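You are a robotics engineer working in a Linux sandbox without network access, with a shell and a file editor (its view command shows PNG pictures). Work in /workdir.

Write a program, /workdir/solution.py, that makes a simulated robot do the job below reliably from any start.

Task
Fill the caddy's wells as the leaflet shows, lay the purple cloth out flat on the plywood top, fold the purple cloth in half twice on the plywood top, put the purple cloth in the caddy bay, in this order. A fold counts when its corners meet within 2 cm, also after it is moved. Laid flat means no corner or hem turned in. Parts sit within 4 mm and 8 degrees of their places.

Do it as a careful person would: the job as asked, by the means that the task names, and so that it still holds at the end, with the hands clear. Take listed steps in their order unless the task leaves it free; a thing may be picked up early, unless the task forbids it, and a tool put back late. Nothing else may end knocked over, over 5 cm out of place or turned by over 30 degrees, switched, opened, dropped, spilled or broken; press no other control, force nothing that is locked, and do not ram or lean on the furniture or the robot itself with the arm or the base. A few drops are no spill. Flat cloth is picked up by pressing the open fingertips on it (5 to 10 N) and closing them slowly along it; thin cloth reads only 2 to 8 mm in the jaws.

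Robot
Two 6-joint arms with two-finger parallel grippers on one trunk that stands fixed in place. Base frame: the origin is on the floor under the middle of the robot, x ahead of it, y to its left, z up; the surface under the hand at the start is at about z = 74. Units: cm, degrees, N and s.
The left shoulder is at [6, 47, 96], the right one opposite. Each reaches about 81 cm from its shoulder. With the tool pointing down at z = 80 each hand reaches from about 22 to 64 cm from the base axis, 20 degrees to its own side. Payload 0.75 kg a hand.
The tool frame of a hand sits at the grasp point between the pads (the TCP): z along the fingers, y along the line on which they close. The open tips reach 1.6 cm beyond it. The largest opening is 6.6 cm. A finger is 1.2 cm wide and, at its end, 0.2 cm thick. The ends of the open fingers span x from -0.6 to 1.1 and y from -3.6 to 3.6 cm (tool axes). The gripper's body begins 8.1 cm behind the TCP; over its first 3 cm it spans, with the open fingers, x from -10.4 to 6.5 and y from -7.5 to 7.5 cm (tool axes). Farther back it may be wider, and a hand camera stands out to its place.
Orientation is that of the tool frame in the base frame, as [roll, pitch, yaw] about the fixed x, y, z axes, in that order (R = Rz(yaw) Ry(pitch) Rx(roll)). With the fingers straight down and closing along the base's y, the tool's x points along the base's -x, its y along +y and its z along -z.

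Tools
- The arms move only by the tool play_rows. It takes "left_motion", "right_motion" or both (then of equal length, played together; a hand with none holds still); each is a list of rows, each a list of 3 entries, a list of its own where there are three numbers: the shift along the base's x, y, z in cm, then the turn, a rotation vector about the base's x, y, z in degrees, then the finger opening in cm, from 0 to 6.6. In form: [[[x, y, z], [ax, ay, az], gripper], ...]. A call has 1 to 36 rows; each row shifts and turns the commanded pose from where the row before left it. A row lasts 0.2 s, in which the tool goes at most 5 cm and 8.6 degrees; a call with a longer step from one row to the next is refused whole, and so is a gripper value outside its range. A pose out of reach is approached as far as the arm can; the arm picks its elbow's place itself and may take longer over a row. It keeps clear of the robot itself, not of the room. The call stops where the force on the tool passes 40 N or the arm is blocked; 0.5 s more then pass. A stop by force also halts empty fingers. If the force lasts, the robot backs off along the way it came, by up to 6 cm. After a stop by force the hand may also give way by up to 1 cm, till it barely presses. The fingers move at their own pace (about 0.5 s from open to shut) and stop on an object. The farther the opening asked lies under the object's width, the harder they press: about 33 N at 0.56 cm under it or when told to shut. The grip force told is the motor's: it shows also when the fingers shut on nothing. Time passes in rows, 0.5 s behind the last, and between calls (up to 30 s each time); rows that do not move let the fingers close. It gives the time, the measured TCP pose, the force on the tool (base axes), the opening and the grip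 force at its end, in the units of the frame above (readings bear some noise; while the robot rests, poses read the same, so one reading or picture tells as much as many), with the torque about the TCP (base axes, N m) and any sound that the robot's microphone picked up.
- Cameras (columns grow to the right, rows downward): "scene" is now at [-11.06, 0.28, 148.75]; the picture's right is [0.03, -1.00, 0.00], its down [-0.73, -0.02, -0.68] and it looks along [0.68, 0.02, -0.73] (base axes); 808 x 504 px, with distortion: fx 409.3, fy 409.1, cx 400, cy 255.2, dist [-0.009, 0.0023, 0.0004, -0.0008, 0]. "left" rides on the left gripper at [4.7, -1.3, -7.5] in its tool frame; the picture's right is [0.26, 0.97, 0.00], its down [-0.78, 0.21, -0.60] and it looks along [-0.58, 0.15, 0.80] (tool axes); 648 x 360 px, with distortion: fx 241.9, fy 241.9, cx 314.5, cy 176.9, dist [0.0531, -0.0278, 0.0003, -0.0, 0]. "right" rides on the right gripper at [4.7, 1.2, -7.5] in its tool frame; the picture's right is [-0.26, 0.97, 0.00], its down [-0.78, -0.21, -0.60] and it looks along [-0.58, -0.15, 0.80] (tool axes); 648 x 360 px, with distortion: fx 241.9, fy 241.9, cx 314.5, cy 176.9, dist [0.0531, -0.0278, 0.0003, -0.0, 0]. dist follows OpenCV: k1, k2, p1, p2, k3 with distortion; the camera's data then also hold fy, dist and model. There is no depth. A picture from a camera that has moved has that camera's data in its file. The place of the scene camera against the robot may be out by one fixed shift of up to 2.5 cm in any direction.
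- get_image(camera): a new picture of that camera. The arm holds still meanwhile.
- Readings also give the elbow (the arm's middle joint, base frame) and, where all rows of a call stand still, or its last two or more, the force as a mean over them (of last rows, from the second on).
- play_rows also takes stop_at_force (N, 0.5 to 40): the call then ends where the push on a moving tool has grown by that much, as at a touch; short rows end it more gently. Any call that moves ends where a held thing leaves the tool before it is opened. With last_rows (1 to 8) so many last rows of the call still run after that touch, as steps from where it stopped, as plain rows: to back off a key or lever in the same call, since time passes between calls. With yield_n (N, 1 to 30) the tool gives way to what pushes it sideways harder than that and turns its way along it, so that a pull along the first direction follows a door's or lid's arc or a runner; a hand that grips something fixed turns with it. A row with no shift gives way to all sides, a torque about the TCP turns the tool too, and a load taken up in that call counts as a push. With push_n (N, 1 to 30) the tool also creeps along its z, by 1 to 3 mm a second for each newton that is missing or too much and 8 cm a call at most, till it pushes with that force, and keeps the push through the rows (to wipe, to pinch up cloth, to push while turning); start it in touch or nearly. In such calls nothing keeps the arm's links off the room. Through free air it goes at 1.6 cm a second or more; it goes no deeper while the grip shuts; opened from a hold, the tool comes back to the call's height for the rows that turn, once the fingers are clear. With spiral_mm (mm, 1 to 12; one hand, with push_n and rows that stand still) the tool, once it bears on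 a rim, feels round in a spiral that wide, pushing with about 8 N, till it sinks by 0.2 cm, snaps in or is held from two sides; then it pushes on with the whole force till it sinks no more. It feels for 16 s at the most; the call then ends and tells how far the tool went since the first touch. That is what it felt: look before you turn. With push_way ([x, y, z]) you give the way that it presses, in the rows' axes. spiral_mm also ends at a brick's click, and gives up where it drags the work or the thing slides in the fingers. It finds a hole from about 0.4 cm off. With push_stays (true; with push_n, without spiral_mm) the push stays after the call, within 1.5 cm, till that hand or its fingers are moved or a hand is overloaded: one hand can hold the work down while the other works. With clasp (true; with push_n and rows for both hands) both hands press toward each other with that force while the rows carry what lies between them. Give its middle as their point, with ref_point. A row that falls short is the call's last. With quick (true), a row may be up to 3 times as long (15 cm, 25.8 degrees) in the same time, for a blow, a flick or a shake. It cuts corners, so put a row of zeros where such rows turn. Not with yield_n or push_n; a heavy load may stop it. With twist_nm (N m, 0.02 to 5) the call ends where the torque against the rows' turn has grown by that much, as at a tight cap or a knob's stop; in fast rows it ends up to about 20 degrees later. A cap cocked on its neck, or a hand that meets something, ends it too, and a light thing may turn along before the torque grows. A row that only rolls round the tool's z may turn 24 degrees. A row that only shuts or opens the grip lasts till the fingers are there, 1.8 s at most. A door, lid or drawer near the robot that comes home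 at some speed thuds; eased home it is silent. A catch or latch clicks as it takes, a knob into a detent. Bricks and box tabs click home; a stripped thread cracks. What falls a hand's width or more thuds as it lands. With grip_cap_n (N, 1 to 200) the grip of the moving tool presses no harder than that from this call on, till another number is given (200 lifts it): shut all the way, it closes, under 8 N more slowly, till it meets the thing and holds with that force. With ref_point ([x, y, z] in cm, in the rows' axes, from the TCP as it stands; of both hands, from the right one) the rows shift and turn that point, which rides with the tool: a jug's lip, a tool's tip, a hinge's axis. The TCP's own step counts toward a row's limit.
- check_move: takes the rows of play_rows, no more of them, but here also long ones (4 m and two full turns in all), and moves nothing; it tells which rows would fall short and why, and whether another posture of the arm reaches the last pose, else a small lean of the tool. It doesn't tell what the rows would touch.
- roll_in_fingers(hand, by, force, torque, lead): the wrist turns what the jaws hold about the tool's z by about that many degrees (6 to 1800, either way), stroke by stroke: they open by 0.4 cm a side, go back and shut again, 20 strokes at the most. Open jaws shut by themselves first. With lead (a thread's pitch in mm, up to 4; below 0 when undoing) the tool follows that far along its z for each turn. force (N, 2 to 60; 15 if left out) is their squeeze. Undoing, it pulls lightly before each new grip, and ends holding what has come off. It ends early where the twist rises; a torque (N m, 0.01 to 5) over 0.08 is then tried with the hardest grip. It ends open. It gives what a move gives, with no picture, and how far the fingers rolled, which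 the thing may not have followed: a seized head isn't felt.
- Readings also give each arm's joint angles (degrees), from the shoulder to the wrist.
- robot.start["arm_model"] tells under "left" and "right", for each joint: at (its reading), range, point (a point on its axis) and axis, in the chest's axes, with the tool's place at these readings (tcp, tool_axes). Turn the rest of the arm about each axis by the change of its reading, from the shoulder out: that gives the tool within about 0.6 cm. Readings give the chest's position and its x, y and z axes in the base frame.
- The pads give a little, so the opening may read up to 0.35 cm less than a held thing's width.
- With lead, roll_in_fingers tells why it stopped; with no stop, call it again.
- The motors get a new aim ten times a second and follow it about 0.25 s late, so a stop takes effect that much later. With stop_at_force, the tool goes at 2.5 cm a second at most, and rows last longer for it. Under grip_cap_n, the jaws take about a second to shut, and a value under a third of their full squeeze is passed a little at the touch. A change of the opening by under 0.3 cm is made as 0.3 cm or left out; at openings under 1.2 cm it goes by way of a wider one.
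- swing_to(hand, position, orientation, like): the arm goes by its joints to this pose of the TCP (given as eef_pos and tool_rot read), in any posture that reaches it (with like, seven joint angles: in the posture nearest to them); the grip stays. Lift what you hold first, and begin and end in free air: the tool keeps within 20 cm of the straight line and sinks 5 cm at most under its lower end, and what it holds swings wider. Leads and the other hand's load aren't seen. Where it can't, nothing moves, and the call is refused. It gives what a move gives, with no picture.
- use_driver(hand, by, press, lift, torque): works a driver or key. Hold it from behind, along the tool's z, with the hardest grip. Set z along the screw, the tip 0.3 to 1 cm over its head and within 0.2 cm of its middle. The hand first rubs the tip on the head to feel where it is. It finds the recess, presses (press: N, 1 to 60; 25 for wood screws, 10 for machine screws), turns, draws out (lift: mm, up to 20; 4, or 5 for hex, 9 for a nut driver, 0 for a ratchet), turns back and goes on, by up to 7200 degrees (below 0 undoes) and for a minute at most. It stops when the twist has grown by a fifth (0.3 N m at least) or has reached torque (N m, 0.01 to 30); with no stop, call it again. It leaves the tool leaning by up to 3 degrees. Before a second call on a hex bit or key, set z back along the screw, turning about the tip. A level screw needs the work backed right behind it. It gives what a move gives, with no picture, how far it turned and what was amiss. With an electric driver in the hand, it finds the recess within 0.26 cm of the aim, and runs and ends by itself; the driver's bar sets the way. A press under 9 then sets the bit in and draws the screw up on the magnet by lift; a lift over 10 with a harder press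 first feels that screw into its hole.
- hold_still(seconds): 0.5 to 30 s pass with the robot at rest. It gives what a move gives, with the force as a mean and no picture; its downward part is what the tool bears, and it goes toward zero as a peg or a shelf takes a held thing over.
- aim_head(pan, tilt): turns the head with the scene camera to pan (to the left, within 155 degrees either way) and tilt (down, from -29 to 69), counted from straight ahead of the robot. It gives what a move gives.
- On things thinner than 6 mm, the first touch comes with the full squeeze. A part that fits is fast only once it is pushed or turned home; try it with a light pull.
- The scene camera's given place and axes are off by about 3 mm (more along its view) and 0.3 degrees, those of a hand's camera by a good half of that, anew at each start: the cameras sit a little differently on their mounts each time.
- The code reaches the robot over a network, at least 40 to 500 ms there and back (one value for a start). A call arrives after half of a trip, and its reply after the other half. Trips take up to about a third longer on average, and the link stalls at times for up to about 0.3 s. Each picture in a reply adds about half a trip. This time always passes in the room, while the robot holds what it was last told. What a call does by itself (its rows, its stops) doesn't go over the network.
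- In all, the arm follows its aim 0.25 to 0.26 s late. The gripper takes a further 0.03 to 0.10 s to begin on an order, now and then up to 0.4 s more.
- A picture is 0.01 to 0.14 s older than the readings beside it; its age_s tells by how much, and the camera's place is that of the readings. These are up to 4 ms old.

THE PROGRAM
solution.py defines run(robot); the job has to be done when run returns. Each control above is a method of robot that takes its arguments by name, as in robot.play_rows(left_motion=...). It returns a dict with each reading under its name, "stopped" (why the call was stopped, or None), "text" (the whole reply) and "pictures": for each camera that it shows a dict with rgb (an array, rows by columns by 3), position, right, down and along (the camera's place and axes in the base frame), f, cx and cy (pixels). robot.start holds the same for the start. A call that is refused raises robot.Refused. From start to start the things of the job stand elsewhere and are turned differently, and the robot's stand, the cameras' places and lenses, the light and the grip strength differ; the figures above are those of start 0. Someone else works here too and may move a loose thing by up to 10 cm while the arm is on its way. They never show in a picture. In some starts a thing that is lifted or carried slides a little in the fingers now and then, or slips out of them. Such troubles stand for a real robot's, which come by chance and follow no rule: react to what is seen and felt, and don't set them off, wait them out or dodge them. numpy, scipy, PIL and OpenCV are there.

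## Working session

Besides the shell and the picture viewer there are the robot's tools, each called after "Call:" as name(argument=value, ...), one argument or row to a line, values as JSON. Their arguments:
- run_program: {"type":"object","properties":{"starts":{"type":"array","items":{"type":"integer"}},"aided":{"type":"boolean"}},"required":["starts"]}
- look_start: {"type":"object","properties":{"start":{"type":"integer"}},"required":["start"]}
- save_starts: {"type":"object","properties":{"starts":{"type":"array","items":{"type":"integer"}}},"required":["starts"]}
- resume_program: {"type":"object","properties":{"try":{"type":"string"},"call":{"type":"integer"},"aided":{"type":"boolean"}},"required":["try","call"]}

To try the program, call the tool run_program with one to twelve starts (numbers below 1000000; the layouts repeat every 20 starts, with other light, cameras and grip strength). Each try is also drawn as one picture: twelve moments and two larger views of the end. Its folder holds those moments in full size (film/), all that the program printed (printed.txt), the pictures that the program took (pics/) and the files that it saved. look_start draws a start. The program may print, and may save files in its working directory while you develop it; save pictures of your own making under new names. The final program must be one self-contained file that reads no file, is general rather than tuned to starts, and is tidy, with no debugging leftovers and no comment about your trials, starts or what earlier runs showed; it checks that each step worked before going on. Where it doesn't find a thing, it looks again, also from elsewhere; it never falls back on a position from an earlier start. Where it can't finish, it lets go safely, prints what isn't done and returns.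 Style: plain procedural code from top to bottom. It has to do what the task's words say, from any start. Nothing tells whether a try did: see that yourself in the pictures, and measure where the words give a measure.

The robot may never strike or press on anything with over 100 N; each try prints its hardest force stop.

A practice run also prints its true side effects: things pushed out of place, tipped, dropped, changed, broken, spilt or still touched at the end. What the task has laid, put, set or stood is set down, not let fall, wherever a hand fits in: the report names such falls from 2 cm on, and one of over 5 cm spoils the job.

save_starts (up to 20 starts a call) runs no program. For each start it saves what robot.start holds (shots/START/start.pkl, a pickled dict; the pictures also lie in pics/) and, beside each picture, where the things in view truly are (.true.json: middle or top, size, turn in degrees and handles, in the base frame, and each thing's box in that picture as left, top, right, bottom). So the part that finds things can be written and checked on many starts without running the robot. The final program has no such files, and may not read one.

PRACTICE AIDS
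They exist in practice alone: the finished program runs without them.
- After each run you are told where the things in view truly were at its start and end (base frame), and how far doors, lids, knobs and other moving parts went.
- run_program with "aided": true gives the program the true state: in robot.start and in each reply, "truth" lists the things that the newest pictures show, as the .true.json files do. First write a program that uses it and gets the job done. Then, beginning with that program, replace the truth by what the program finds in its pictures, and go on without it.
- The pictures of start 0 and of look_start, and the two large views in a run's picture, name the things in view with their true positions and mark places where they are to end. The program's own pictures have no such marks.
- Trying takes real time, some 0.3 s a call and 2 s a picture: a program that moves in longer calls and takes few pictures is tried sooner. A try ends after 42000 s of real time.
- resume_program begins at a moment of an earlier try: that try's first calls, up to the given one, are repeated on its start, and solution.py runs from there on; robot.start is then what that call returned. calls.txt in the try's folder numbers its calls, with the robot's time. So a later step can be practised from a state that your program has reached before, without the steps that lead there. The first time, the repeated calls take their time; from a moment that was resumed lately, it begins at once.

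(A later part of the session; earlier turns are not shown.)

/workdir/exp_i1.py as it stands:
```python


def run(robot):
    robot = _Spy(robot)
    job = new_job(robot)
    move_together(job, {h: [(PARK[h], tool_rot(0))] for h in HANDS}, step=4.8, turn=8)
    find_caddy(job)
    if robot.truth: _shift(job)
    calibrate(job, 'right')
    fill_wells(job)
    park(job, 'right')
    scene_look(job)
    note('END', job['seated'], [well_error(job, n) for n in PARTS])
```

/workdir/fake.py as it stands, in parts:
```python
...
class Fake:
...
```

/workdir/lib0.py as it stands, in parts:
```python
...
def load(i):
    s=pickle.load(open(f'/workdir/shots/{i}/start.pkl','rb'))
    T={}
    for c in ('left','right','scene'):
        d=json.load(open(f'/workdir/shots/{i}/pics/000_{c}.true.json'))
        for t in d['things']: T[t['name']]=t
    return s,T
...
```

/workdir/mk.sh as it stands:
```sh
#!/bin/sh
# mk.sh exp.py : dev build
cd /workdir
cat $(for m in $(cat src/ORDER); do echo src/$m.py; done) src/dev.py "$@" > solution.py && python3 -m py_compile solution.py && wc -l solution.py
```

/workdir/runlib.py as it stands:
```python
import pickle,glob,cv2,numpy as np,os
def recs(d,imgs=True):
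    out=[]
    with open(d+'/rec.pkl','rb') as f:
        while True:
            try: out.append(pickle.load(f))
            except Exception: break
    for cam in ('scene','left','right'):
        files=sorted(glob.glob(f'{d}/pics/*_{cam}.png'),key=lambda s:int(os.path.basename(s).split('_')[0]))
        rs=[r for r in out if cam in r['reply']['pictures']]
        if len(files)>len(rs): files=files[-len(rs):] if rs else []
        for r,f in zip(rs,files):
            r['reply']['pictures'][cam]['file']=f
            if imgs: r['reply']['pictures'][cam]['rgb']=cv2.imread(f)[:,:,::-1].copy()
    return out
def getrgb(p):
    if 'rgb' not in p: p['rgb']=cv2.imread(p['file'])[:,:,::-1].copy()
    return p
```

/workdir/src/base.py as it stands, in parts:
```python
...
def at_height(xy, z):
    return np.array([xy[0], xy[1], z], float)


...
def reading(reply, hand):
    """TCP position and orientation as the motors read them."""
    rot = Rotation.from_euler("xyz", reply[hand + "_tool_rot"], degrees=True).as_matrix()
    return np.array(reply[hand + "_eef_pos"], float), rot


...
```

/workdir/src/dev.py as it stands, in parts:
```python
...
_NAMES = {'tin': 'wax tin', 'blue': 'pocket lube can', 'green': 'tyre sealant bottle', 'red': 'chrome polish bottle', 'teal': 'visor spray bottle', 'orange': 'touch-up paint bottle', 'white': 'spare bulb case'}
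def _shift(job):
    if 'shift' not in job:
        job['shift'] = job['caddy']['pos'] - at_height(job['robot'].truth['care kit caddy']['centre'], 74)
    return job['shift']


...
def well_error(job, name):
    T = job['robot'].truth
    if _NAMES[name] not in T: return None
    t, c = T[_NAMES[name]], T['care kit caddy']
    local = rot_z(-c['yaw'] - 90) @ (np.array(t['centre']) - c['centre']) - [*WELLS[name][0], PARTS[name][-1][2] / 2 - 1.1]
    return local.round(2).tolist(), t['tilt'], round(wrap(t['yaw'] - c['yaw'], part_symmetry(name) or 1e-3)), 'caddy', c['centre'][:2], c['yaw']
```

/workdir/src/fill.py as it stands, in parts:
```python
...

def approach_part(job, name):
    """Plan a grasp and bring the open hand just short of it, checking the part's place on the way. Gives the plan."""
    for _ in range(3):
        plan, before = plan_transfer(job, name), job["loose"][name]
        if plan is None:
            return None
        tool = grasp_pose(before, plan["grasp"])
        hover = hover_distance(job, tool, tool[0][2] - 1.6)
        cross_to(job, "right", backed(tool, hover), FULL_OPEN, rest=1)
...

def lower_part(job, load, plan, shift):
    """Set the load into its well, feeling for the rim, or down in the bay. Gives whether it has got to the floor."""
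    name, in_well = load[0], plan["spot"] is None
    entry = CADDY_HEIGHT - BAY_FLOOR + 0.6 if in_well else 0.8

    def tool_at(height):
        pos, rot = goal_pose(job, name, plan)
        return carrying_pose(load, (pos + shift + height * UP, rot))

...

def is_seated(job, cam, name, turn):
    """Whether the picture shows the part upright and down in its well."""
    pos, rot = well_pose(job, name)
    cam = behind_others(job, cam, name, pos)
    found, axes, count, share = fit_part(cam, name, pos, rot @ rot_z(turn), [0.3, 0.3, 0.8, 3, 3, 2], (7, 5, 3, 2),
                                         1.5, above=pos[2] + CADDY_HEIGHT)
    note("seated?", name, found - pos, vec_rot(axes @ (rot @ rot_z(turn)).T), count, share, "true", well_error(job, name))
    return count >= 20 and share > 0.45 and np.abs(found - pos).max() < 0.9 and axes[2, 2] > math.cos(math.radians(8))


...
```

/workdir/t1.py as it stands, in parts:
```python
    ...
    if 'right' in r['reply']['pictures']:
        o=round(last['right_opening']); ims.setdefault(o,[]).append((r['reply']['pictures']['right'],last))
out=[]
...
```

```bash
cd /workdir && cat src/partsee.py src/clothsee.py; cat fake.py
```

```text
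# -------------------------------------------------------- seeing the parts

SEARCH_ORDER = ("blue", "red", "teal", "green", "orange", "tin", "white")
SEARCH_CELL, SEARCH_LAYERS = 0.5, np.arange(0.5, 11.2, 1.0)


def part_symmetry(name):
    """The least turn about its axis that leaves the part's shape as it is; 0 for a round one."""
    size = PARTS[name][0][0]
    return 0 if len(size) == 1 else 90 if size[0] == size[1] else 180


def resting_poses(name, lying):
    """The ways a part can stand or lie: the offset of its foot from the spot under its middle, and its turn."""
    size, length = PARTS[name][0][0], PARTS[name][-1][2]
    if not lying:
        return [(np.zeros(3), rot_z(yaw)) for yaw in range(0, max(part_symmetry(name), 1), 15)]
    rolls = [(0, size[0]), (90, size[-1])][:1 + (part_symmetry(name) == 180)]
    return [(at_height(-direction(yaw) * length / 2, thickness / 2), rot_z(yaw) @ rot_y(90) @ rot_z(roll))
            for roll, thickness in rolls for yaw in range(0, 360 if len(PARTS[name]) > 1 else 180, 15)]


def own_colour(name):
    return np.arange(PURPLE + 1 + len(HUES)) == COLOUR.get(name, PALE)


def class_merits(name, piece):
    """How much a pixel of each class speaks for this piece of the part."""
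    merits = np.full(PURPLE + 1 + len(HUES), 0.4, np.float32)
    merits[[WOOD, PURPLE]] = 0.15 if name in ("green", "orange") else 0.0, 0.0
    if name == "white" or (piece == 1 and name != "blue"):
        merits[[DARK, GREY, PALE]] = 0.3, 0.9 if name == "tin" else 0.7, 1.0
    else:
        merits[[DARK, GREY, PALE, COLOUR[name]]] = 0.75 if name in ("blue", "teal") else 0.4, 0.7, 0.7, 1.0
    return merits


def search_view(job, cam):
    """The picture's colour classes, with the greys and whites of the caddy, the leaflet and the room left out."""
    classes = colour_classes(cam)
    rows, cols = classes.shape
    points = on_plane(cam, lattice(np.arange(1.5, rows, 4), np.arange(1.5, cols, 4))[:, ::-1], job["table"])
    off = inside_top(job, points) < 0
    for share in (0.0, 0.08, 0.16, 0.24):
        off |= leaflet_distance(job, points + share * (cam["pos"] - points)) < 0.5
    off = cv2.resize(off.reshape(len(np.arange(1.5, rows, 4)), -1) * np.uint8(1), (cols, rows), interpolation=cv2.INTER_NEAREST)
    classes[(off > 0) & np.isin(classes, (DARK, GREY, PALE))] = UNSEEN
    classes[caddy_mask(job, cam) & np.isin(classes, (DARK, GREY))] = WOOD
    return classes


def class_volumes(job, cams, views, xs, ys):
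    """The class that each picture shows at each point over this part of the top; -1 where the point is not in it."""
    points = lattice(job["table"] + SEARCH_LAYERS, xs, ys)[:, [1, 2, 0]]
    volumes = []
    for cam, classes in zip(cams, views):
        pixels = project(cam, points)
        seen = visible(cam, pixels) & ((points - cam["pos"]) @ cam["axes"][2] > 3)
        u, v = np.where(seen[:, None], pixels, 0).round().astype(int).T
        volumes.append(np.where(seen, classes[v, u].astype(int), -1))
    return np.reshape(volumes, (len(cams), len(SEARCH_LAYERS), len(xs), len(ys)))


def merit_field(volumes, merits, unknown):
    return ((np.r_[merits, 0][volumes].sum(0) + 0.3 * unknown) / (np.sum(volumes >= 0, 0) + 0.3)).astype(np.float32)


def mean_within(field, solid):
    """The field's mean inside a solid, for each place of the solid on the top."""
    return sum(cv2.matchTemplate(layer, kernel, cv2.TM_CCORR) for layer, kernel in zip(field, solid) if kernel.any()) / solid.sum()


def best_resting_pose(job, name, cams, views, near, lying):
    """Where, within 4 cm of near, the part's pieces cover their colours best in all views: score, foot and turn."""
    span = np.arange(-6, 6.1, SEARCH_CELL) if lying else np.arange(-3, 3.1, SEARCH_CELL)
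    xs, ys = near[:2, None] + np.arange(-4 + span[0], 4.1 + span[-1], SEARCH_CELL)
    volumes = class_volumes(job, cams, views, xs, ys)
    fields = [merit_field(volumes, class_merits(name, k), 0.4) for k in range(len(PARTS[name]))]
    own = merit_field(volumes, own_colour(name), 0)
    voxels = lattice(SEARCH_LAYERS, span, span)[:, [1, 2, 0]].reshape(len(SEARCH_LAYERS), len(span), len(span), 3)
    best = (-np.inf,)
    for offset, rot in resting_poses(name, lying):
        solids = [np.clip(0.5 - piece_distance(piece, (voxels - offset) @ rot) / SEARCH_CELL, 0, 1).astype(np.float32)
                  for piece in PARTS[name]]
        score = np.average([mean_within(*pair) for pair in zip(fields, solids)], 0, (3, 1)[:len(solids)])
        score += 0.3 * np.minimum(mean_within(own, solids[0]) / (0.08 if name == "tin" else 0.16), 1)
        i, j = ndimage.center_of_mass(largest_patch(score > score.max() - 0.01))
        if score.max() > best[0]:
            best = (float(score.max()), at_height(near[:2] - 4 + SEARCH_CELL * np.array([i, j]), job["table"]) + offset, rot)
    return best


def likely_spots(job, name, volumes, xs, ys):
    """The spots over which most of the part's own colour is seen, with their share of the best one's."""
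    field = merit_field(volumes, own_colour(name), 0) ** 2
    evidence = cv2.GaussianBlur(field[SEARCH_LAYERS < max(5, PARTS[name][0][2])].mean(0), (0, 0), 1.5)
    spots = lattice(xs, ys, [job["table"] + 1])
    evidence *= ((inside_top(job, spots) > -2) & (clearance(job, spots, name) > -2)).reshape(evidence.shape)
    peaks = np.argwhere((evidence == ndimage.maximum_filter(evidence, 7)) & (evidence > max(0.3 * evidence.max(), 2e-4)))
    return sorted(((evidence[i, j] / evidence.max(), (xs[i], ys[j])) for i, j in peaks), reverse=True)[:3]


def ground_at(job, pos):
    in_bay = bay_distance(caddy_local(job, at_height(pos, job["table"] + 1.0))) < 0
    return job["table"] + BAY_FLOOR * in_bay


def colour_shares(classes, cam, name, pos, rot):
    """How much of the part's visible outline is filled with its own colour, and how much with anything but wood."""
    mask = np.zeros_like(classes)
    blot_part(mask, cam, name, pos, rot)
    classes = classes[(cv2.erode(mask, np.ones((3, 3))) > 0) & (classes != UNSEEN)]
    if len(classes) < 25:
        return 0.0, 0.0
    return float(np.mean(np.isin(classes, COLOUR.get(name, (GREY, PALE))))), float(np.mean(classes != WOOD))


def coarse_shift(cam, classes, name, pos, rot, doubt):
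    """The shift on the top and the turn, within doubt, at which the part's outline meets the most edges."""
    image = np.dstack([np.log(cv2.GaussianBlur(cam["rgb"].astype(np.float32), (0, 0), 1.0) + 15),
                       cv2.GaussianBlur((classes == WOOD) * np.float32(1), (0, 0), 1.0)])
    steps = np.linspace(-doubt, doubt, 2 * int(doubt / 0.16) + 1)
    shifts = lattice(steps, steps, [0])
    middle = pos + rot[:, 2] * PARTS[name][-1][2] / 2
    turnable = part_symmetry(name) > 0 or rot[2, 2] < 0.5
    best = (-np.inf, np.zeros(6))
    for turn in np.arange(-3, 4) * min(10.0, 7 * doubt) if turnable else (0,):
        edges = part_outline(name, middle + rot_z(turn) @ (pos - middle), rot_z(turn) @ rot, cam["pos"], 0.35)
        normals = edge_pixels(cam, edges)[1]
        pixels = project(cam, edges[:, :3] + shifts[:, None])
        step = sample(image, pixels + 2 * normals) - sample(image, pixels - 2 * normals)
        merit = np.minimum(np.linalg.norm(step[..., :3], axis=2) / 0.4, 1) + step[..., 3]
        score = np.mean(np.where(visible(cam, pixels), merit, 0.4), 1)
        if score.max() > best[0]:
            best = (score.max(), np.r_[shifts[np.argmax(score)], 0, 0, turn])
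    return best[1]


def behind_others(job, cam, name, pos):
    """The camera with the parts that stand nearer to it than pos marked as hiding what is behind them."""
    hidden = cam["hidden"].copy() if "hidden" in cam else np.zeros(cam["rgb"].shape[:2], np.uint8)
    for other, (other_pos, other_rot) in part_poses(job, name).items():
        if np.linalg.norm((other_pos - cam["pos"])[:2]) < np.linalg.norm((pos - cam["pos"])[:2]):
            blot_part(hidden, cam, other, other_pos, other_rot, 2)
    return dict(cam, hidden=hidden)


def refine_part(job, cam, name, pos, rot, doubt):
    """The pose of a resting part, thought to be within doubt cm of the given one; None if the picture doesn't bear it out."""
    cam = behind_others(job, cam, name, pos)
    length = PARTS[name][-1][2]
    middle = pos + rot[:, 2] * length / 2
    lowest = min(np.min(piece_corners(piece) @ rot[2]) for piece in PARTS[name])
    pos = at_height(pos, ground_at(job, middle) - lowest)
    classes = colour_classes(cam)
    spread = [doubt, doubt, 0.15, 0.3, 0.3, 20 if part_symmetry(name) or rot[2, 2] < 0.5 else 1e-3]
    pos, rot, count, share = fit_part(cam, name, pos, rot, spread, (4, 3, 2, 2), length / 2,
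                                      coarse_shift(cam, classes, name, pos, rot, doubt))
    own, filled = colour_shares(classes, cam, name, pos, rot)
    note("refine", name, pos, heading(rot[:, 0]), (count, share), own, filled)
    coloured = own > 0.55 if name == "white" else own > 0.04 or (share > 0.7 and name in ("tin", "orange"))
    return (pos, rot) if count >= 25 and share > 0.48 and filled > 0.55 and coloured else None


def search_parts(job, cams, names):
    """Find these parts anew, anywhere on the top, from several pictures at once."""
    xs, ys = (np.arange(low, high, 1.0) for low, high in zip(job["top"].min(0) - 2, job["top"].max(0) + 2))
    views = [search_view(job, cam) for cam in cams]
    for name in names:
        job["loose"].pop(name, None)
        job["seated"].discard(name)
    for name in [name for name in SEARCH_ORDER if name in names]:
        for cam, classes in zip(cams, views):
            known = np.zeros_like(classes)
            for other, pose in part_poses(job).items():
                blot_part(known, cam, other, *pose, 1)
            classes[(known > 0) & np.isin(classes, (DARK, GREY, PALE))] = UNSEEN
        best = (0.72, None)
        for share, spot in likely_spots(job, name, class_volumes(job, cams, views, xs, ys), xs, ys):
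            for lying in (False, True):
                score, *pose = best_resting_pose(job, name, cams, views, np.array(spot), lying)
                note("search", name, share, lying, score, pose[0])
                best = max(best, (score + 0.15 * share - 0.06 * lying, tuple(pose)), key=lambda found: found[0])
        if best[1]:
            job["loose"][name] = best[1]


# -------------------------------------------------------- seeing the cloth

CLOTH_SIDE = 30.0


def neutral_of(cam):
    """The camera's colour cast, read from the grey things in the picture."""
    values = tints(cam, 0)[::3, ::3].reshape(-1, 2)
    neutral = np.zeros(2)
    for width in (0.2, 0.12, 0.08):
        near = values[np.linalg.norm(values - neutral, axis=1) < width]
        if len(near) > 100:
            neutral = np.median(near, 0)
    return neutral.astype(np.float32)


def purple_mask(cam):
    """The pixels of the largest purple thing in the picture."""
    red, blue = np.moveaxis(tints(cam, neutral_of(cam)), 2, 0)
    loose = cv2.morphologyEx(((blue > 0.08) & (red > 0.03)).astype(np.uint8), cv2.MORPH_OPEN, np.ones((2, 2), np.uint8))
    loose = np.roll(loose, (-1, -1), (0, 1)) | loose
    loose &= ((blue > 0.08) & (red > 0.03))
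    count, labels = cv2.connectedComponents(cv2.morphologyEx(loose, cv2.MORPH_CLOSE, np.ones((3, 3), np.uint8)))
    sure = np.bincount(labels[(blue > 0.3) & (red > 0.14) & (red < blue + 0.15)], minlength=count)
    sure[0] = 0
    return ndimage.binary_fill_holes((sure > max(40, 0.15 * sure.max()))[labels]).astype(np.uint8)


def outline_of(cam, z):
    """The cloth's outline on the level plane z: points 0.25 cm apart, anticlockwise; None if it isn't in view."""
    smooth = cv2.GaussianBlur(cv2.resize(purple_mask(cam) * 255, None, fx=3, fy=3, interpolation=cv2.INTER_LINEAR), (0, 0), 1.2)
    contours, _ = cv2.findContours((smooth > 110).astype(np.uint8), cv2.RETR_EXTERNAL, cv2.CHAIN_APPROX_NONE)
    if not contours:
        return None
    points = on_plane(cam, (max(contours, key=cv2.contourArea)[:, 0] - 1) / 3, z)[:, :2]
    if cv2.contourArea(points.astype(np.float32), True) < 0:
        points = points[::-1]
    points = ndimage.gaussian_filter1d(points, 1.5, axis=0, mode="wrap")
    along = np.r_[0, np.cumsum(np.linalg.norm(np.roll(points, -1, 0) - points, axis=1))]
    steps = np.arange(0, along[-1], 0.25)
    return np.stack([np.interp(steps, along[:-1], points[:, k], period=along[-1]) for k in (0, 1)], 1)


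def area_of(outline):
    return cv2.contourArea(outline.astype(np.float32))


def middle_of(outline):
    moments = cv2.moments(outline.astype(np.float32))
    return np.array([moments["m10"], moments["m01"]]) / max(moments["m00"], 1e-6)


def tips_of(outline, arm=3.5, bluntest=142):
    """The outline's outward corners: place, opening angle and the direction into the cloth."""
    span = int(arm / 0.25)
    ahead, behind = np.roll(outline, -span, 0) - outline, np.roll(outline, span, 0) - outline
    angle = np.degrees(np.arctan2(ahead[:, 0] * behind[:, 1] - ahead[:, 1] * behind[:, 0], np.sum(ahead * behind, 1))) % 360
    found = np.flatnonzero((angle == ndimage.minimum_filter1d(angle, span + 1, mode="wrap")) & (angle < bluntest))
    return [{"xy": outline[k], "angle": float(angle[k]), "inward": heading(ahead[k]) + angle[k] / 2, "index": int(k)}
            for k in found]


def fit_square(outline):
    """Where the cloth would lie with its flaps opened: middle, yaw, and the length of outline that runs on its hems."""
    tangent = np.roll(outline, -4, 0) - np.roll(outline, 4, 0)
    tangent /= np.maximum(np.linalg.norm(tangent, axis=1, keepdims=True), 1e-6)
    half = CLOTH_SIDE / 2
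    best = (-np.inf,)
    for yaw in np.arange(-45, 45, 1.0):
        points, along = turned(outline, -yaw), np.abs(turned(tangent, -yaw))
        score, middle = 0.0, []
        for axis in (0, 1):
            low, high = points[:, axis].min(), points[:, axis].max()
            shifts = np.r_[low + half + np.arange(0, 1.6, 0.25), high - half - np.arange(0, 1.6, 0.25), (low + high) / 2]
            beyond = np.abs(points[:, axis] - shifts[:, None]) - half
            merit = 0.25 * np.sum(np.exp(-(beyond / 0.7) ** 2) * (along[:, axis] < 0.3) - np.clip(beyond - 0.8, 0, 3), 1)
            score += merit.max()
            middle.append(shifts[np.argmax(merit)])
        best = max(best, (score, yaw, *middle))
    return turned(best[2:], best[1]), best[1], best[0]


def gaps_of(outline, middle, yaw):
    """The parts of the square that the cloth doesn't cover, deepest first: depth, the deepest point and the fold's middle."""
    cell = 0.2
    count = int(CLOTH_SIDE / cell)
    covered = np.zeros((count, count), np.uint8)
    cv2.fillPoly(covered, [(turned(outline - middle, -yaw)[:, ::-1] / cell + count / 2 - 0.5).round().astype(np.int32)], 1)
    depth = cv2.distanceTransform(1 - covered, cv2.DIST_L2, 5) * cell
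    labels, found = ndimage.label(depth > 0.9)
    gaps = []
    for label in range(1, found + 1):
        cells = np.argwhere(labels == label)
        depths = depth[labels == label]
        points = middle + turned((cells + 0.5 - count / 2) * cell, yaw)
        gaps.append({"depth": float(depths.max()), "far": points[np.argmax(depths)], "area": len(cells) * cell ** 2,
                     "middle": np.average(points, 0, depths)})
    return sorted(gaps, key=lambda gap: -gap["depth"])
# dry run of solution.py against a kinematic fake (replays recorded pictures): catches plain errors
import sys,os,numpy as np,lib0
from runlib import *
src=open('/workdir/solution.py').read();G={};exec(compile(src,'solution.py','exec'),G)
R=recs('/workdir/runs/'+sys.argv[1],False);os.chdir('/tmp')
class Fake:
    class Refused(Exception): pass
    def __init__(s):
        s.start=R[0]['reply'];[getrgb(p) for p in s.start['pictures'].values()]
        s.pose={h:G['reading'](s.start,h) for h in ('left','right')};s.g={'left':6.6,'right':6.6};s.t=0
        s.pics={c:[r['reply'] for r in R[1:] if c in r['reply']['pictures']] for c in ('scene','left','right')}
    def rep(s):
        d=dict(t=s.t,stopped=None,text='',pictures={})
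        for h,(p,r) in s.pose.items():
            d.update({h+'_eef_pos':list(p),h+'_tool_rot':list(G['Rotation'].from_matrix(r).as_euler('xyz',degrees=True)),h+'_opening':max(.2,s.g[h]),h+'_contact_force':[0,0,0],h+'_gripper_force':0})
        return d
    def play_rows(s,**k):
        for h in s.pose:
            rows=k.get(h+'_motion',[]);assert len(rows)<=36
            for a,b,g in rows:
                assert np.linalg.norm(a)<=5*(3 if k.get("quick") else 1) and np.linalg.norm(b)<=8.6*(3 if k.get("quick") else 1) and 0<=g<=6.6,(a,b,g)
                s.pose[h]=(s.pose[h][0]+a,G['rot_vec'](b)@s.pose[h][1]);s.g[h]=g;s.t+=.2
        return s.rep()
    def aim_head(s,**k): return s.rep()
    def hold_still(s,**k): return s.rep()
    def get_image(s,camera):
        L=s.pics[camera];r=L.pop(0) if len(L)>1 else L[0];getrgb(r['pictures'][camera]);return r
if os.path.exists('log.txt'): os.remove('log.txt')
G['run'](Fake())
```

```bash
cd /workdir && python3 - <<'E'
s=open('src/dev.py').read()
s=s.replace("""        job['shift'] = job['caddy']['pos'] - at_height(job['robot'].truth['care kit caddy']['centre'], 74)
""","""        T = job['robot'].truth
        if 'care kit caddy' not in T: return np.zeros(3)
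        job['shift'] = job['caddy']['pos'] - at_height(T['care kit caddy']['centre'], 74)
""")
s=s.replace("if _NAMES[name] not in T: return None","if _NAMES[name] not in T or 'care kit caddy' not in T: return None")
open('src/dev.py','w').write(s)
E
./mk.sh exp_i1.py && time python3 fake.py 010_start1 2>&1 | tail -20; tail -40 /tmp/log.txt; python3 -c "
import json;d=json.load(open('/workdir/shots/1/pics/'+[f for f in __import__('os').listdir('/workdir/shots/1/pics') if 'true' in f and 'scene' in f][0]));print(d)" | head -c 3000
```

```text
1811 solution.py
Traceback (most recent call last):
  File "/workdir/fake.py", line 29, in <module>
    G['run'](Fake())
    ~~~~~~~~^^^^^^^^
  File "solution.py", line 1807, in run
    calibrate(job, 'right')
    ~~~~~~~~~^^^^^^^^^^^^^^
  File "solution.py", line 1260, in calibrate
    cam = hand_look(job, hand)
  File "solution.py", line 1168, in hand_look
    cam = camera_of(job["robot"].get_image(camera=hand)["pictures"][hand])
                    ~~~~~~~~~~~~~~~~~~~~~~^^^^^^^^^^^^^
  File "solution.py", line 1770, in call
    r = fn(**k)
  File "/workdir/fake.py", line 27, in get_image
    L=s.pics[camera];r=L.pop(0) if len(L)>1 else L[0];getrgb(r['pictures'][camera]);return r
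                                                 ~^^^
IndexError: list index out of range
[3 4 0] caddy [50.73, -9.16, 74.0] 0.12 360 0.92
{'time_s': 0.0, 'things': [{'name': 'wax tin', 'centre': [49.6, -29.5, 76.4], 'size': [5.7, 5.7, 4.8], 'yaw': -86.0, 'tilt': 0, 'foot_top_z': [74.0, 78.8], 'box': [509, 311, 536, 340]}, {'name': 'pocket lube can', 'centre': [69.6, -33.7, 79.6], 'size': [4.5, 4.5, 11.2], 'yaw': -148.0, 'tilt': 0, 'foot_top_z': [74.0, 85.2], 'box': [511, 245, 535, 283]}, {'name': 'tyre sealant bottle', 'centre': [36.4, -26.4, 78.6], 'size': [3.8, 3.8, 9.2], 'yaw': -109.0, 'tilt': 0, 'foot_top_z': [74.0, 83.2], 'box': [511, 351, 536, 387]}, {'name': 'chrome polish bottle', 'centre': [53.6, -41.4, 78.9], 'size': [5.0, 2.6, 9.8], 'yaw': -84.0, 'tilt': 0, 'foot_top_z': [74.0, 83.8], 'box': [552, 292, 582, 325]}, {'name': 'visor spray bottle', 'centre': [41.5, -46.8, 79.0], 'size': [3.4, 3.4, 10.0], 'yaw': -127.0, 'tilt': 0, 'foot_top_z': [74.0, 84.0], 'box': [594, 330, 621, 366]}, {'name': 'touch-up paint bottle', 'centre': [40.9, -34.1, 77.4], 'size': [2.5, 2.5, 6.8], 'yaw': -115.0, 'tilt': 0, 'foot_top_z': [74.0, 80.8], 'box': [543, 341, 561, 366]}, {'name': 'spare bulb case', 'centre': [65.3, -26.2, 76.9], 'size': [2.2, 4.2, 5.8], 'yaw': -170.0, 'tilt': 0, 'foot_top_z': [74.0, 79.8], 'box': [488, 271, 507, 292]}, {'name': 'purple cloth', 'centre': [45.6, 29.3, 76.3], 'corners': [[50.5, 41.7, 74.3], [43.8, 38.9, 75.3], [40.1, 25.0, 78.2], [48.2, 20.4, 74.1]], 'top_z': 80.2, 'own_corners': [[40.9, 27.5, 74.1], [48.2, 20.4, 74.1], [40.1, 25.0, 78.2], [50.5, 41.7, 74.3]], 'lies_open': 0.21, 'box': [246, 309, 326, 358]}, {'name': 'plywood top', 'top': [66.0, 0.0, 74.0], 'size': [128.0, 70.0], 'yaw': -90.0}, {'name': 'caddy bay', 'top': [44.6, -10.0, 74.4], 'size':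 [19.6, 19.2], 'yaw': -90.0}]}
real	0m1.675s
user	0m1.396s
sys	0m0.202s
```

```bash
cd /workdir && for d in runs/*_start1; do echo $d $(ls $d/pics 2>/dev/null | grep -c 'right.png') $(ls $d/pics 2>/dev/null| grep -c 'scene.png'); done; cat runlib.py; cat t19.py | head -40
```

```text
runs/003_start1 1 3
runs/006_start1 1 10
runs/007_start1 8 13
runs/008_start1 1 10
runs/009_start1 1 11
runs/010_start1 1 19
runs/011_start1 0 8
runs/012_start1 17 11
runs/013_start1 5 11
runs/014_start1 6 15
runs/015_start1 6 14
runs/016_start1 4 6
runs/017_start1 4 8
runs/018_start1 0 4
runs/019_start1 4 12
runs/020_start1 3 11
import pickle,glob,cv2,numpy as np,os
def recs(d,imgs=True):
    out=[]
    with open(d+'/rec.pkl','rb') as f:
        while True:
            try: out.append(pickle.load(f))
            except Exception: break
    for cam in ('scene','left','right'):
        files=sorted(glob.glob(f'{d}/pics/*_{cam}.png'),key=lambda s:int(os.path.basename(s).split('_')[0]))
        rs=[r for r in out if cam in r['reply']['pictures']]
        if len(files)>len(rs): files=files[-len(rs):] if rs else []
        for r,f in zip(rs,files):
            r['reply']['pictures'][cam]['file']=f
            if imgs: r['reply']['pictures'][cam]['rgb']=cv2.imread(f)[:,:,::-1].copy()
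    return out
def getrgb(p):
    if 'rgb' not in p: p['rgb']=cv2.imread(p['file'])[:,:,::-1].copy()
    return p
from t17 import *
import dev0
def truth_job(i):
    s,T=lib0.load(i)
    class Rb: start=s
    job=new_job(Rb);bay=np.array(T['caddy bay']['top']);job['caddy']=dict(pos=bay+[6.4,0,-.4],yaw=0)
    job['top']=box_corners(bay[:2]+[21.4,10],0,(70,128))
    L={0:[[36.0,-11.0],[31.4,30.4]],1:[[23.7,-13.7],[26.8,27.1]],2:[[35.1,-16.2],[35.0,25.5]],3:[[34.5,-14.4],[29.8,26.5]],4:[[35.1,-23.2],[31.5,18.1]],5:[[35.1,-28.4],[36.4,13.5]],6:[[34.2,-16.9],[31.7,24.9]],7:[[28.2,-9.3],[31.4,32.1]],8:[[24.9,-10.4],[28.8,31.2]],9:[[28.7,-10.4],[32.2,31.0]],10:[[29.8,-15.9],[34.7,25.5]],11:[[36.0,-31.8],[32.2,10.3]]}
    job['leaflet']=np.array(L.get(i,[[33,-11],[31,30]]))+bay[:2]
    for k,n in NAMES.items(): job['loose'][n]=(at_height(T[k]['centre'],74),rot_z(T[k]['yaw']+90))
    return job
if __name__=='__main__':
  for i in map(int,sys.argv[1:]):
    job=truth_job(i);t=time.time();out=[]
    for n in ('tin','blue','green','red','teal','white','orange'):
        for k in range(3):
            p=plan_transfer(job,n)
            if p is None: out.append(n+':NONE');break
            out.append('%s%s %.0f h%.1f t%d'%(n,'' if p['spot'] is None else '>bay',p['cost'],*p['grasp'][:2]))
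            if p['spot'] is None: break
            job['loose'][n]=(p['spot'],rot_z(p['turn']))
        del job['loose'][n];job['seated'].add(n)
    print(i,'%.0fs'%(time.time()-t),' | '.join(out),flush=True)
```

```bash
cd /workdir && cat > fake3.py <<'E'
# dry run with vision results patched to succeed (exercises the fill code paths)
import sys,os,numpy as np,lib0
src=open('/workdir/fake.py').read().replace("G['run'](Fake())","")
exec(src)
s0,T=lib0.load(1)
def gi(s,camera):
    if camera=='scene':
        r=s.pics['scene'][0];getrgb(r['pictures']['scene']);return r
    p=dict(s.start['pictures'][camera]);p0,r0=G['reading'](s.start,camera);p1,r1=s.pose[camera]
    p['position']=p1+r1@r0.T@(np.array(p['position'])-p0)
    for k in ('right','down','along'): p[k]=r1@r0.T@np.array(p[k])
    return dict(pictures={camera:p},t=s.t)
Fake.get_image=gi
W=[0]
_rep=Fake.rep
def rep(s):
    d=_rep(s)
    if s.g['right']==0: d['right_opening']=W[0]
    return d
Fake.rep=rep
def wrapf(n,post):
    f=G[n]
    def g(*a,**k): return post(f(*a,**k),*a,**k)
    G[n]=g
def sp(r,job,cams,names):
    for k,n in {v:k for k,v in G['_NAMES'].items()}.items():
        if n in names: job['loose'][n]=(G['at_height'](T[k]['centre'],74),G['rot_z'](T[k]['yaw']+90))
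wrapf('search_parts',sp)
wrapf('refine_part',lambda r,job,cam,name,pos,rot,d:(pos,rot))
def cal(r,job,hand): job['light'][hand]=job['light']['scene'];return True
wrapf('calibrate',cal)
def ap(r,*a):
    if r: W[0]=r['width']
    return r
wrapf('approach_part',ap)
wrapf('is_seated',lambda r,*a:True)
wrapf('lower_part',lambda r,*a:True)
G['run'](Fake())
E
time python3 fake3.py 010_start1 2>&1 | tail -20; tail -40 /tmp/log.txt | cut -c1-220
```

```text
[210 131 52] seated? white [0.25, -0.01, -0.18] [0.13, 0.41, -0.17] 13 0.38 true None
[210 131 53] plan orange {'cost': 3.5309142312669226, 'grasp': (4.05, -16, 45), 'turn': 210, 'spot': None} least 0.0 3.21
[212 134 53] refine orange [41.55, -32.38, 74.01] -25.0 (12, 0.24) 0.0 0.47
[213 134 53] arrive [[0.0, 0.0, 0.0]]
[214 134 53] refine orange [40.86, -34.61, 74.0] -25.0 (21, 0.2413793103448276) 0.0 0.92
[214 134 53] approached orange ([0.0, 0.0, 0.0], 0, 0)
[215 136 53] at grasp [-0.0, -0.0, -0.0] [0.0, 0.0, 0.0]
[216 136 53] closed 2.48 2.48
[219 141 54] load orange [-0.29, -0.0, -0.1] [-0.04, -2.23, -0.01] 6 0.16 ([15.64, 17.35, 13.01], 0, 0)
[219 141 54] well 9 0.13 caddy moved [-0.12, 0.06, 0.0] 0.39 shift [0.01, -0.02, -0.06]
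[221 143 54] arrive [[-0.0, 0.0, -0.0]]
[222 143 54] load orange [-0.05, -0.0, -0.05] [0.03, 1.04, 0.01] 4 0.12 ([16.62, 21.0, 3.64], 0, 0)
[222 143 54] well 0 0.0 caddy moved [0.0, 0.0, 0.0] 0.12 shift [-0.0, 0.0, 0.0]
[222 143 54] entry [-0.0, -0.0, 3.2] true None
[223 143 54] pushed 143.4 
[224 143 55] load orange [-0.05, -0.0, -0.05] [0.03, 1.04, 0.01] 4 0.12 ([16.62, 21.0, 3.64], 0, 0)
[224 143 55] left [-0.0, -0.0, 3.2] [0.0, 0.0, 0.0] true None
[225 144 55] arrive [[-0.0, -0.0, -0.0]]
[226 144 55] load orange [-0.05, -0.0, -0.05] [0.03, 1.04, 0.01] 4 0.12 ([16.62, 21.0, 3.64], 0, 0)
[226 144 55] well 0 0.0 caddy moved [0.0, 0.0, 0.0] 0.12 shift [-0.0, 0.0, 0.0]
[226 144 55] entry [-0.0, -0.0, 3.2] true None
[227 145 55] pushed 144.8 
[228 145 55] load orange [-0.05, -0.0, -0.05] [0.03, 1.04, 0.01] 4 0.12 ([16.62, 21.0, 3.64], 0, 0)
[228 145 55] left [-0.0, -0.0, 3.2] [0.0, 0.0, 0.0] true None
[229 145 55] arrive [[-0.0, 0.0, -0.0]]
[230 145 56] load orange [-0.05, -0.0, -0.05] [0.03, 1.04, 0.01] 4 0.12 ([16.62, 21.0, 3.64], 0, 0)
[230 145 56] well 0 0.0 caddy moved [0.0, 0.0, 0.0] 0.12 shift [-0.0, 0.0, 0.0]
[230 145 56] entry [-0.0, -0.0, 3.2] true None
[231 146 56] pushed 146.2 
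[232 146 56] load orange [-0.05, -0.0, -0.05] [0.03, 1.04, 0.01] 4 0.12 ([16.62, 21.0, 3.64], 0, 0)
[232 146 56] left [-0.0, -0.0, 3.2] [0.0, 0.0, 0.0] true None
[233 147 56] arrive [[-0.0, 0.0, -0.0]]
[234 147 57] load orange [-0.05, -0.0, -0.05] [0.03, 1.04, 0.01] 4 0.12 ([16.62, 21.0, 3.64], 0, 0)
[234 147 57] well 0 0.0 caddy moved [0.0, 0.0, 0.0] 0.12 shift [-0.0, 0.0, 0.0]
[234 147 57] entry [-0.0, -0.0, 3.2] true None
[235 148 57] pushed 147.6 
[236 148 57] load orange [-0.05, -0.0, -0.05] [0.03, 1.04, 0.01] 4 0.12 ([16.62, 21.0, 3.64], 0, 0)
[236 148 57] left [-0.0, -0.0, 3.2] [0.0, 0.0, 0.0] true None
[239 149 57] seated? orange [-0.04, 0.0, 0.18] [-0.3, -0.72, 0.03] 8 0.12 true None
[241 153 57] END {'teal', 'orange', 'red', 'green', 'blue', 'tin', 'white'} [None, None, None, None, None, None, None]
real	0m57.870s
user	0m58.642s
sys	0m0.412s
```

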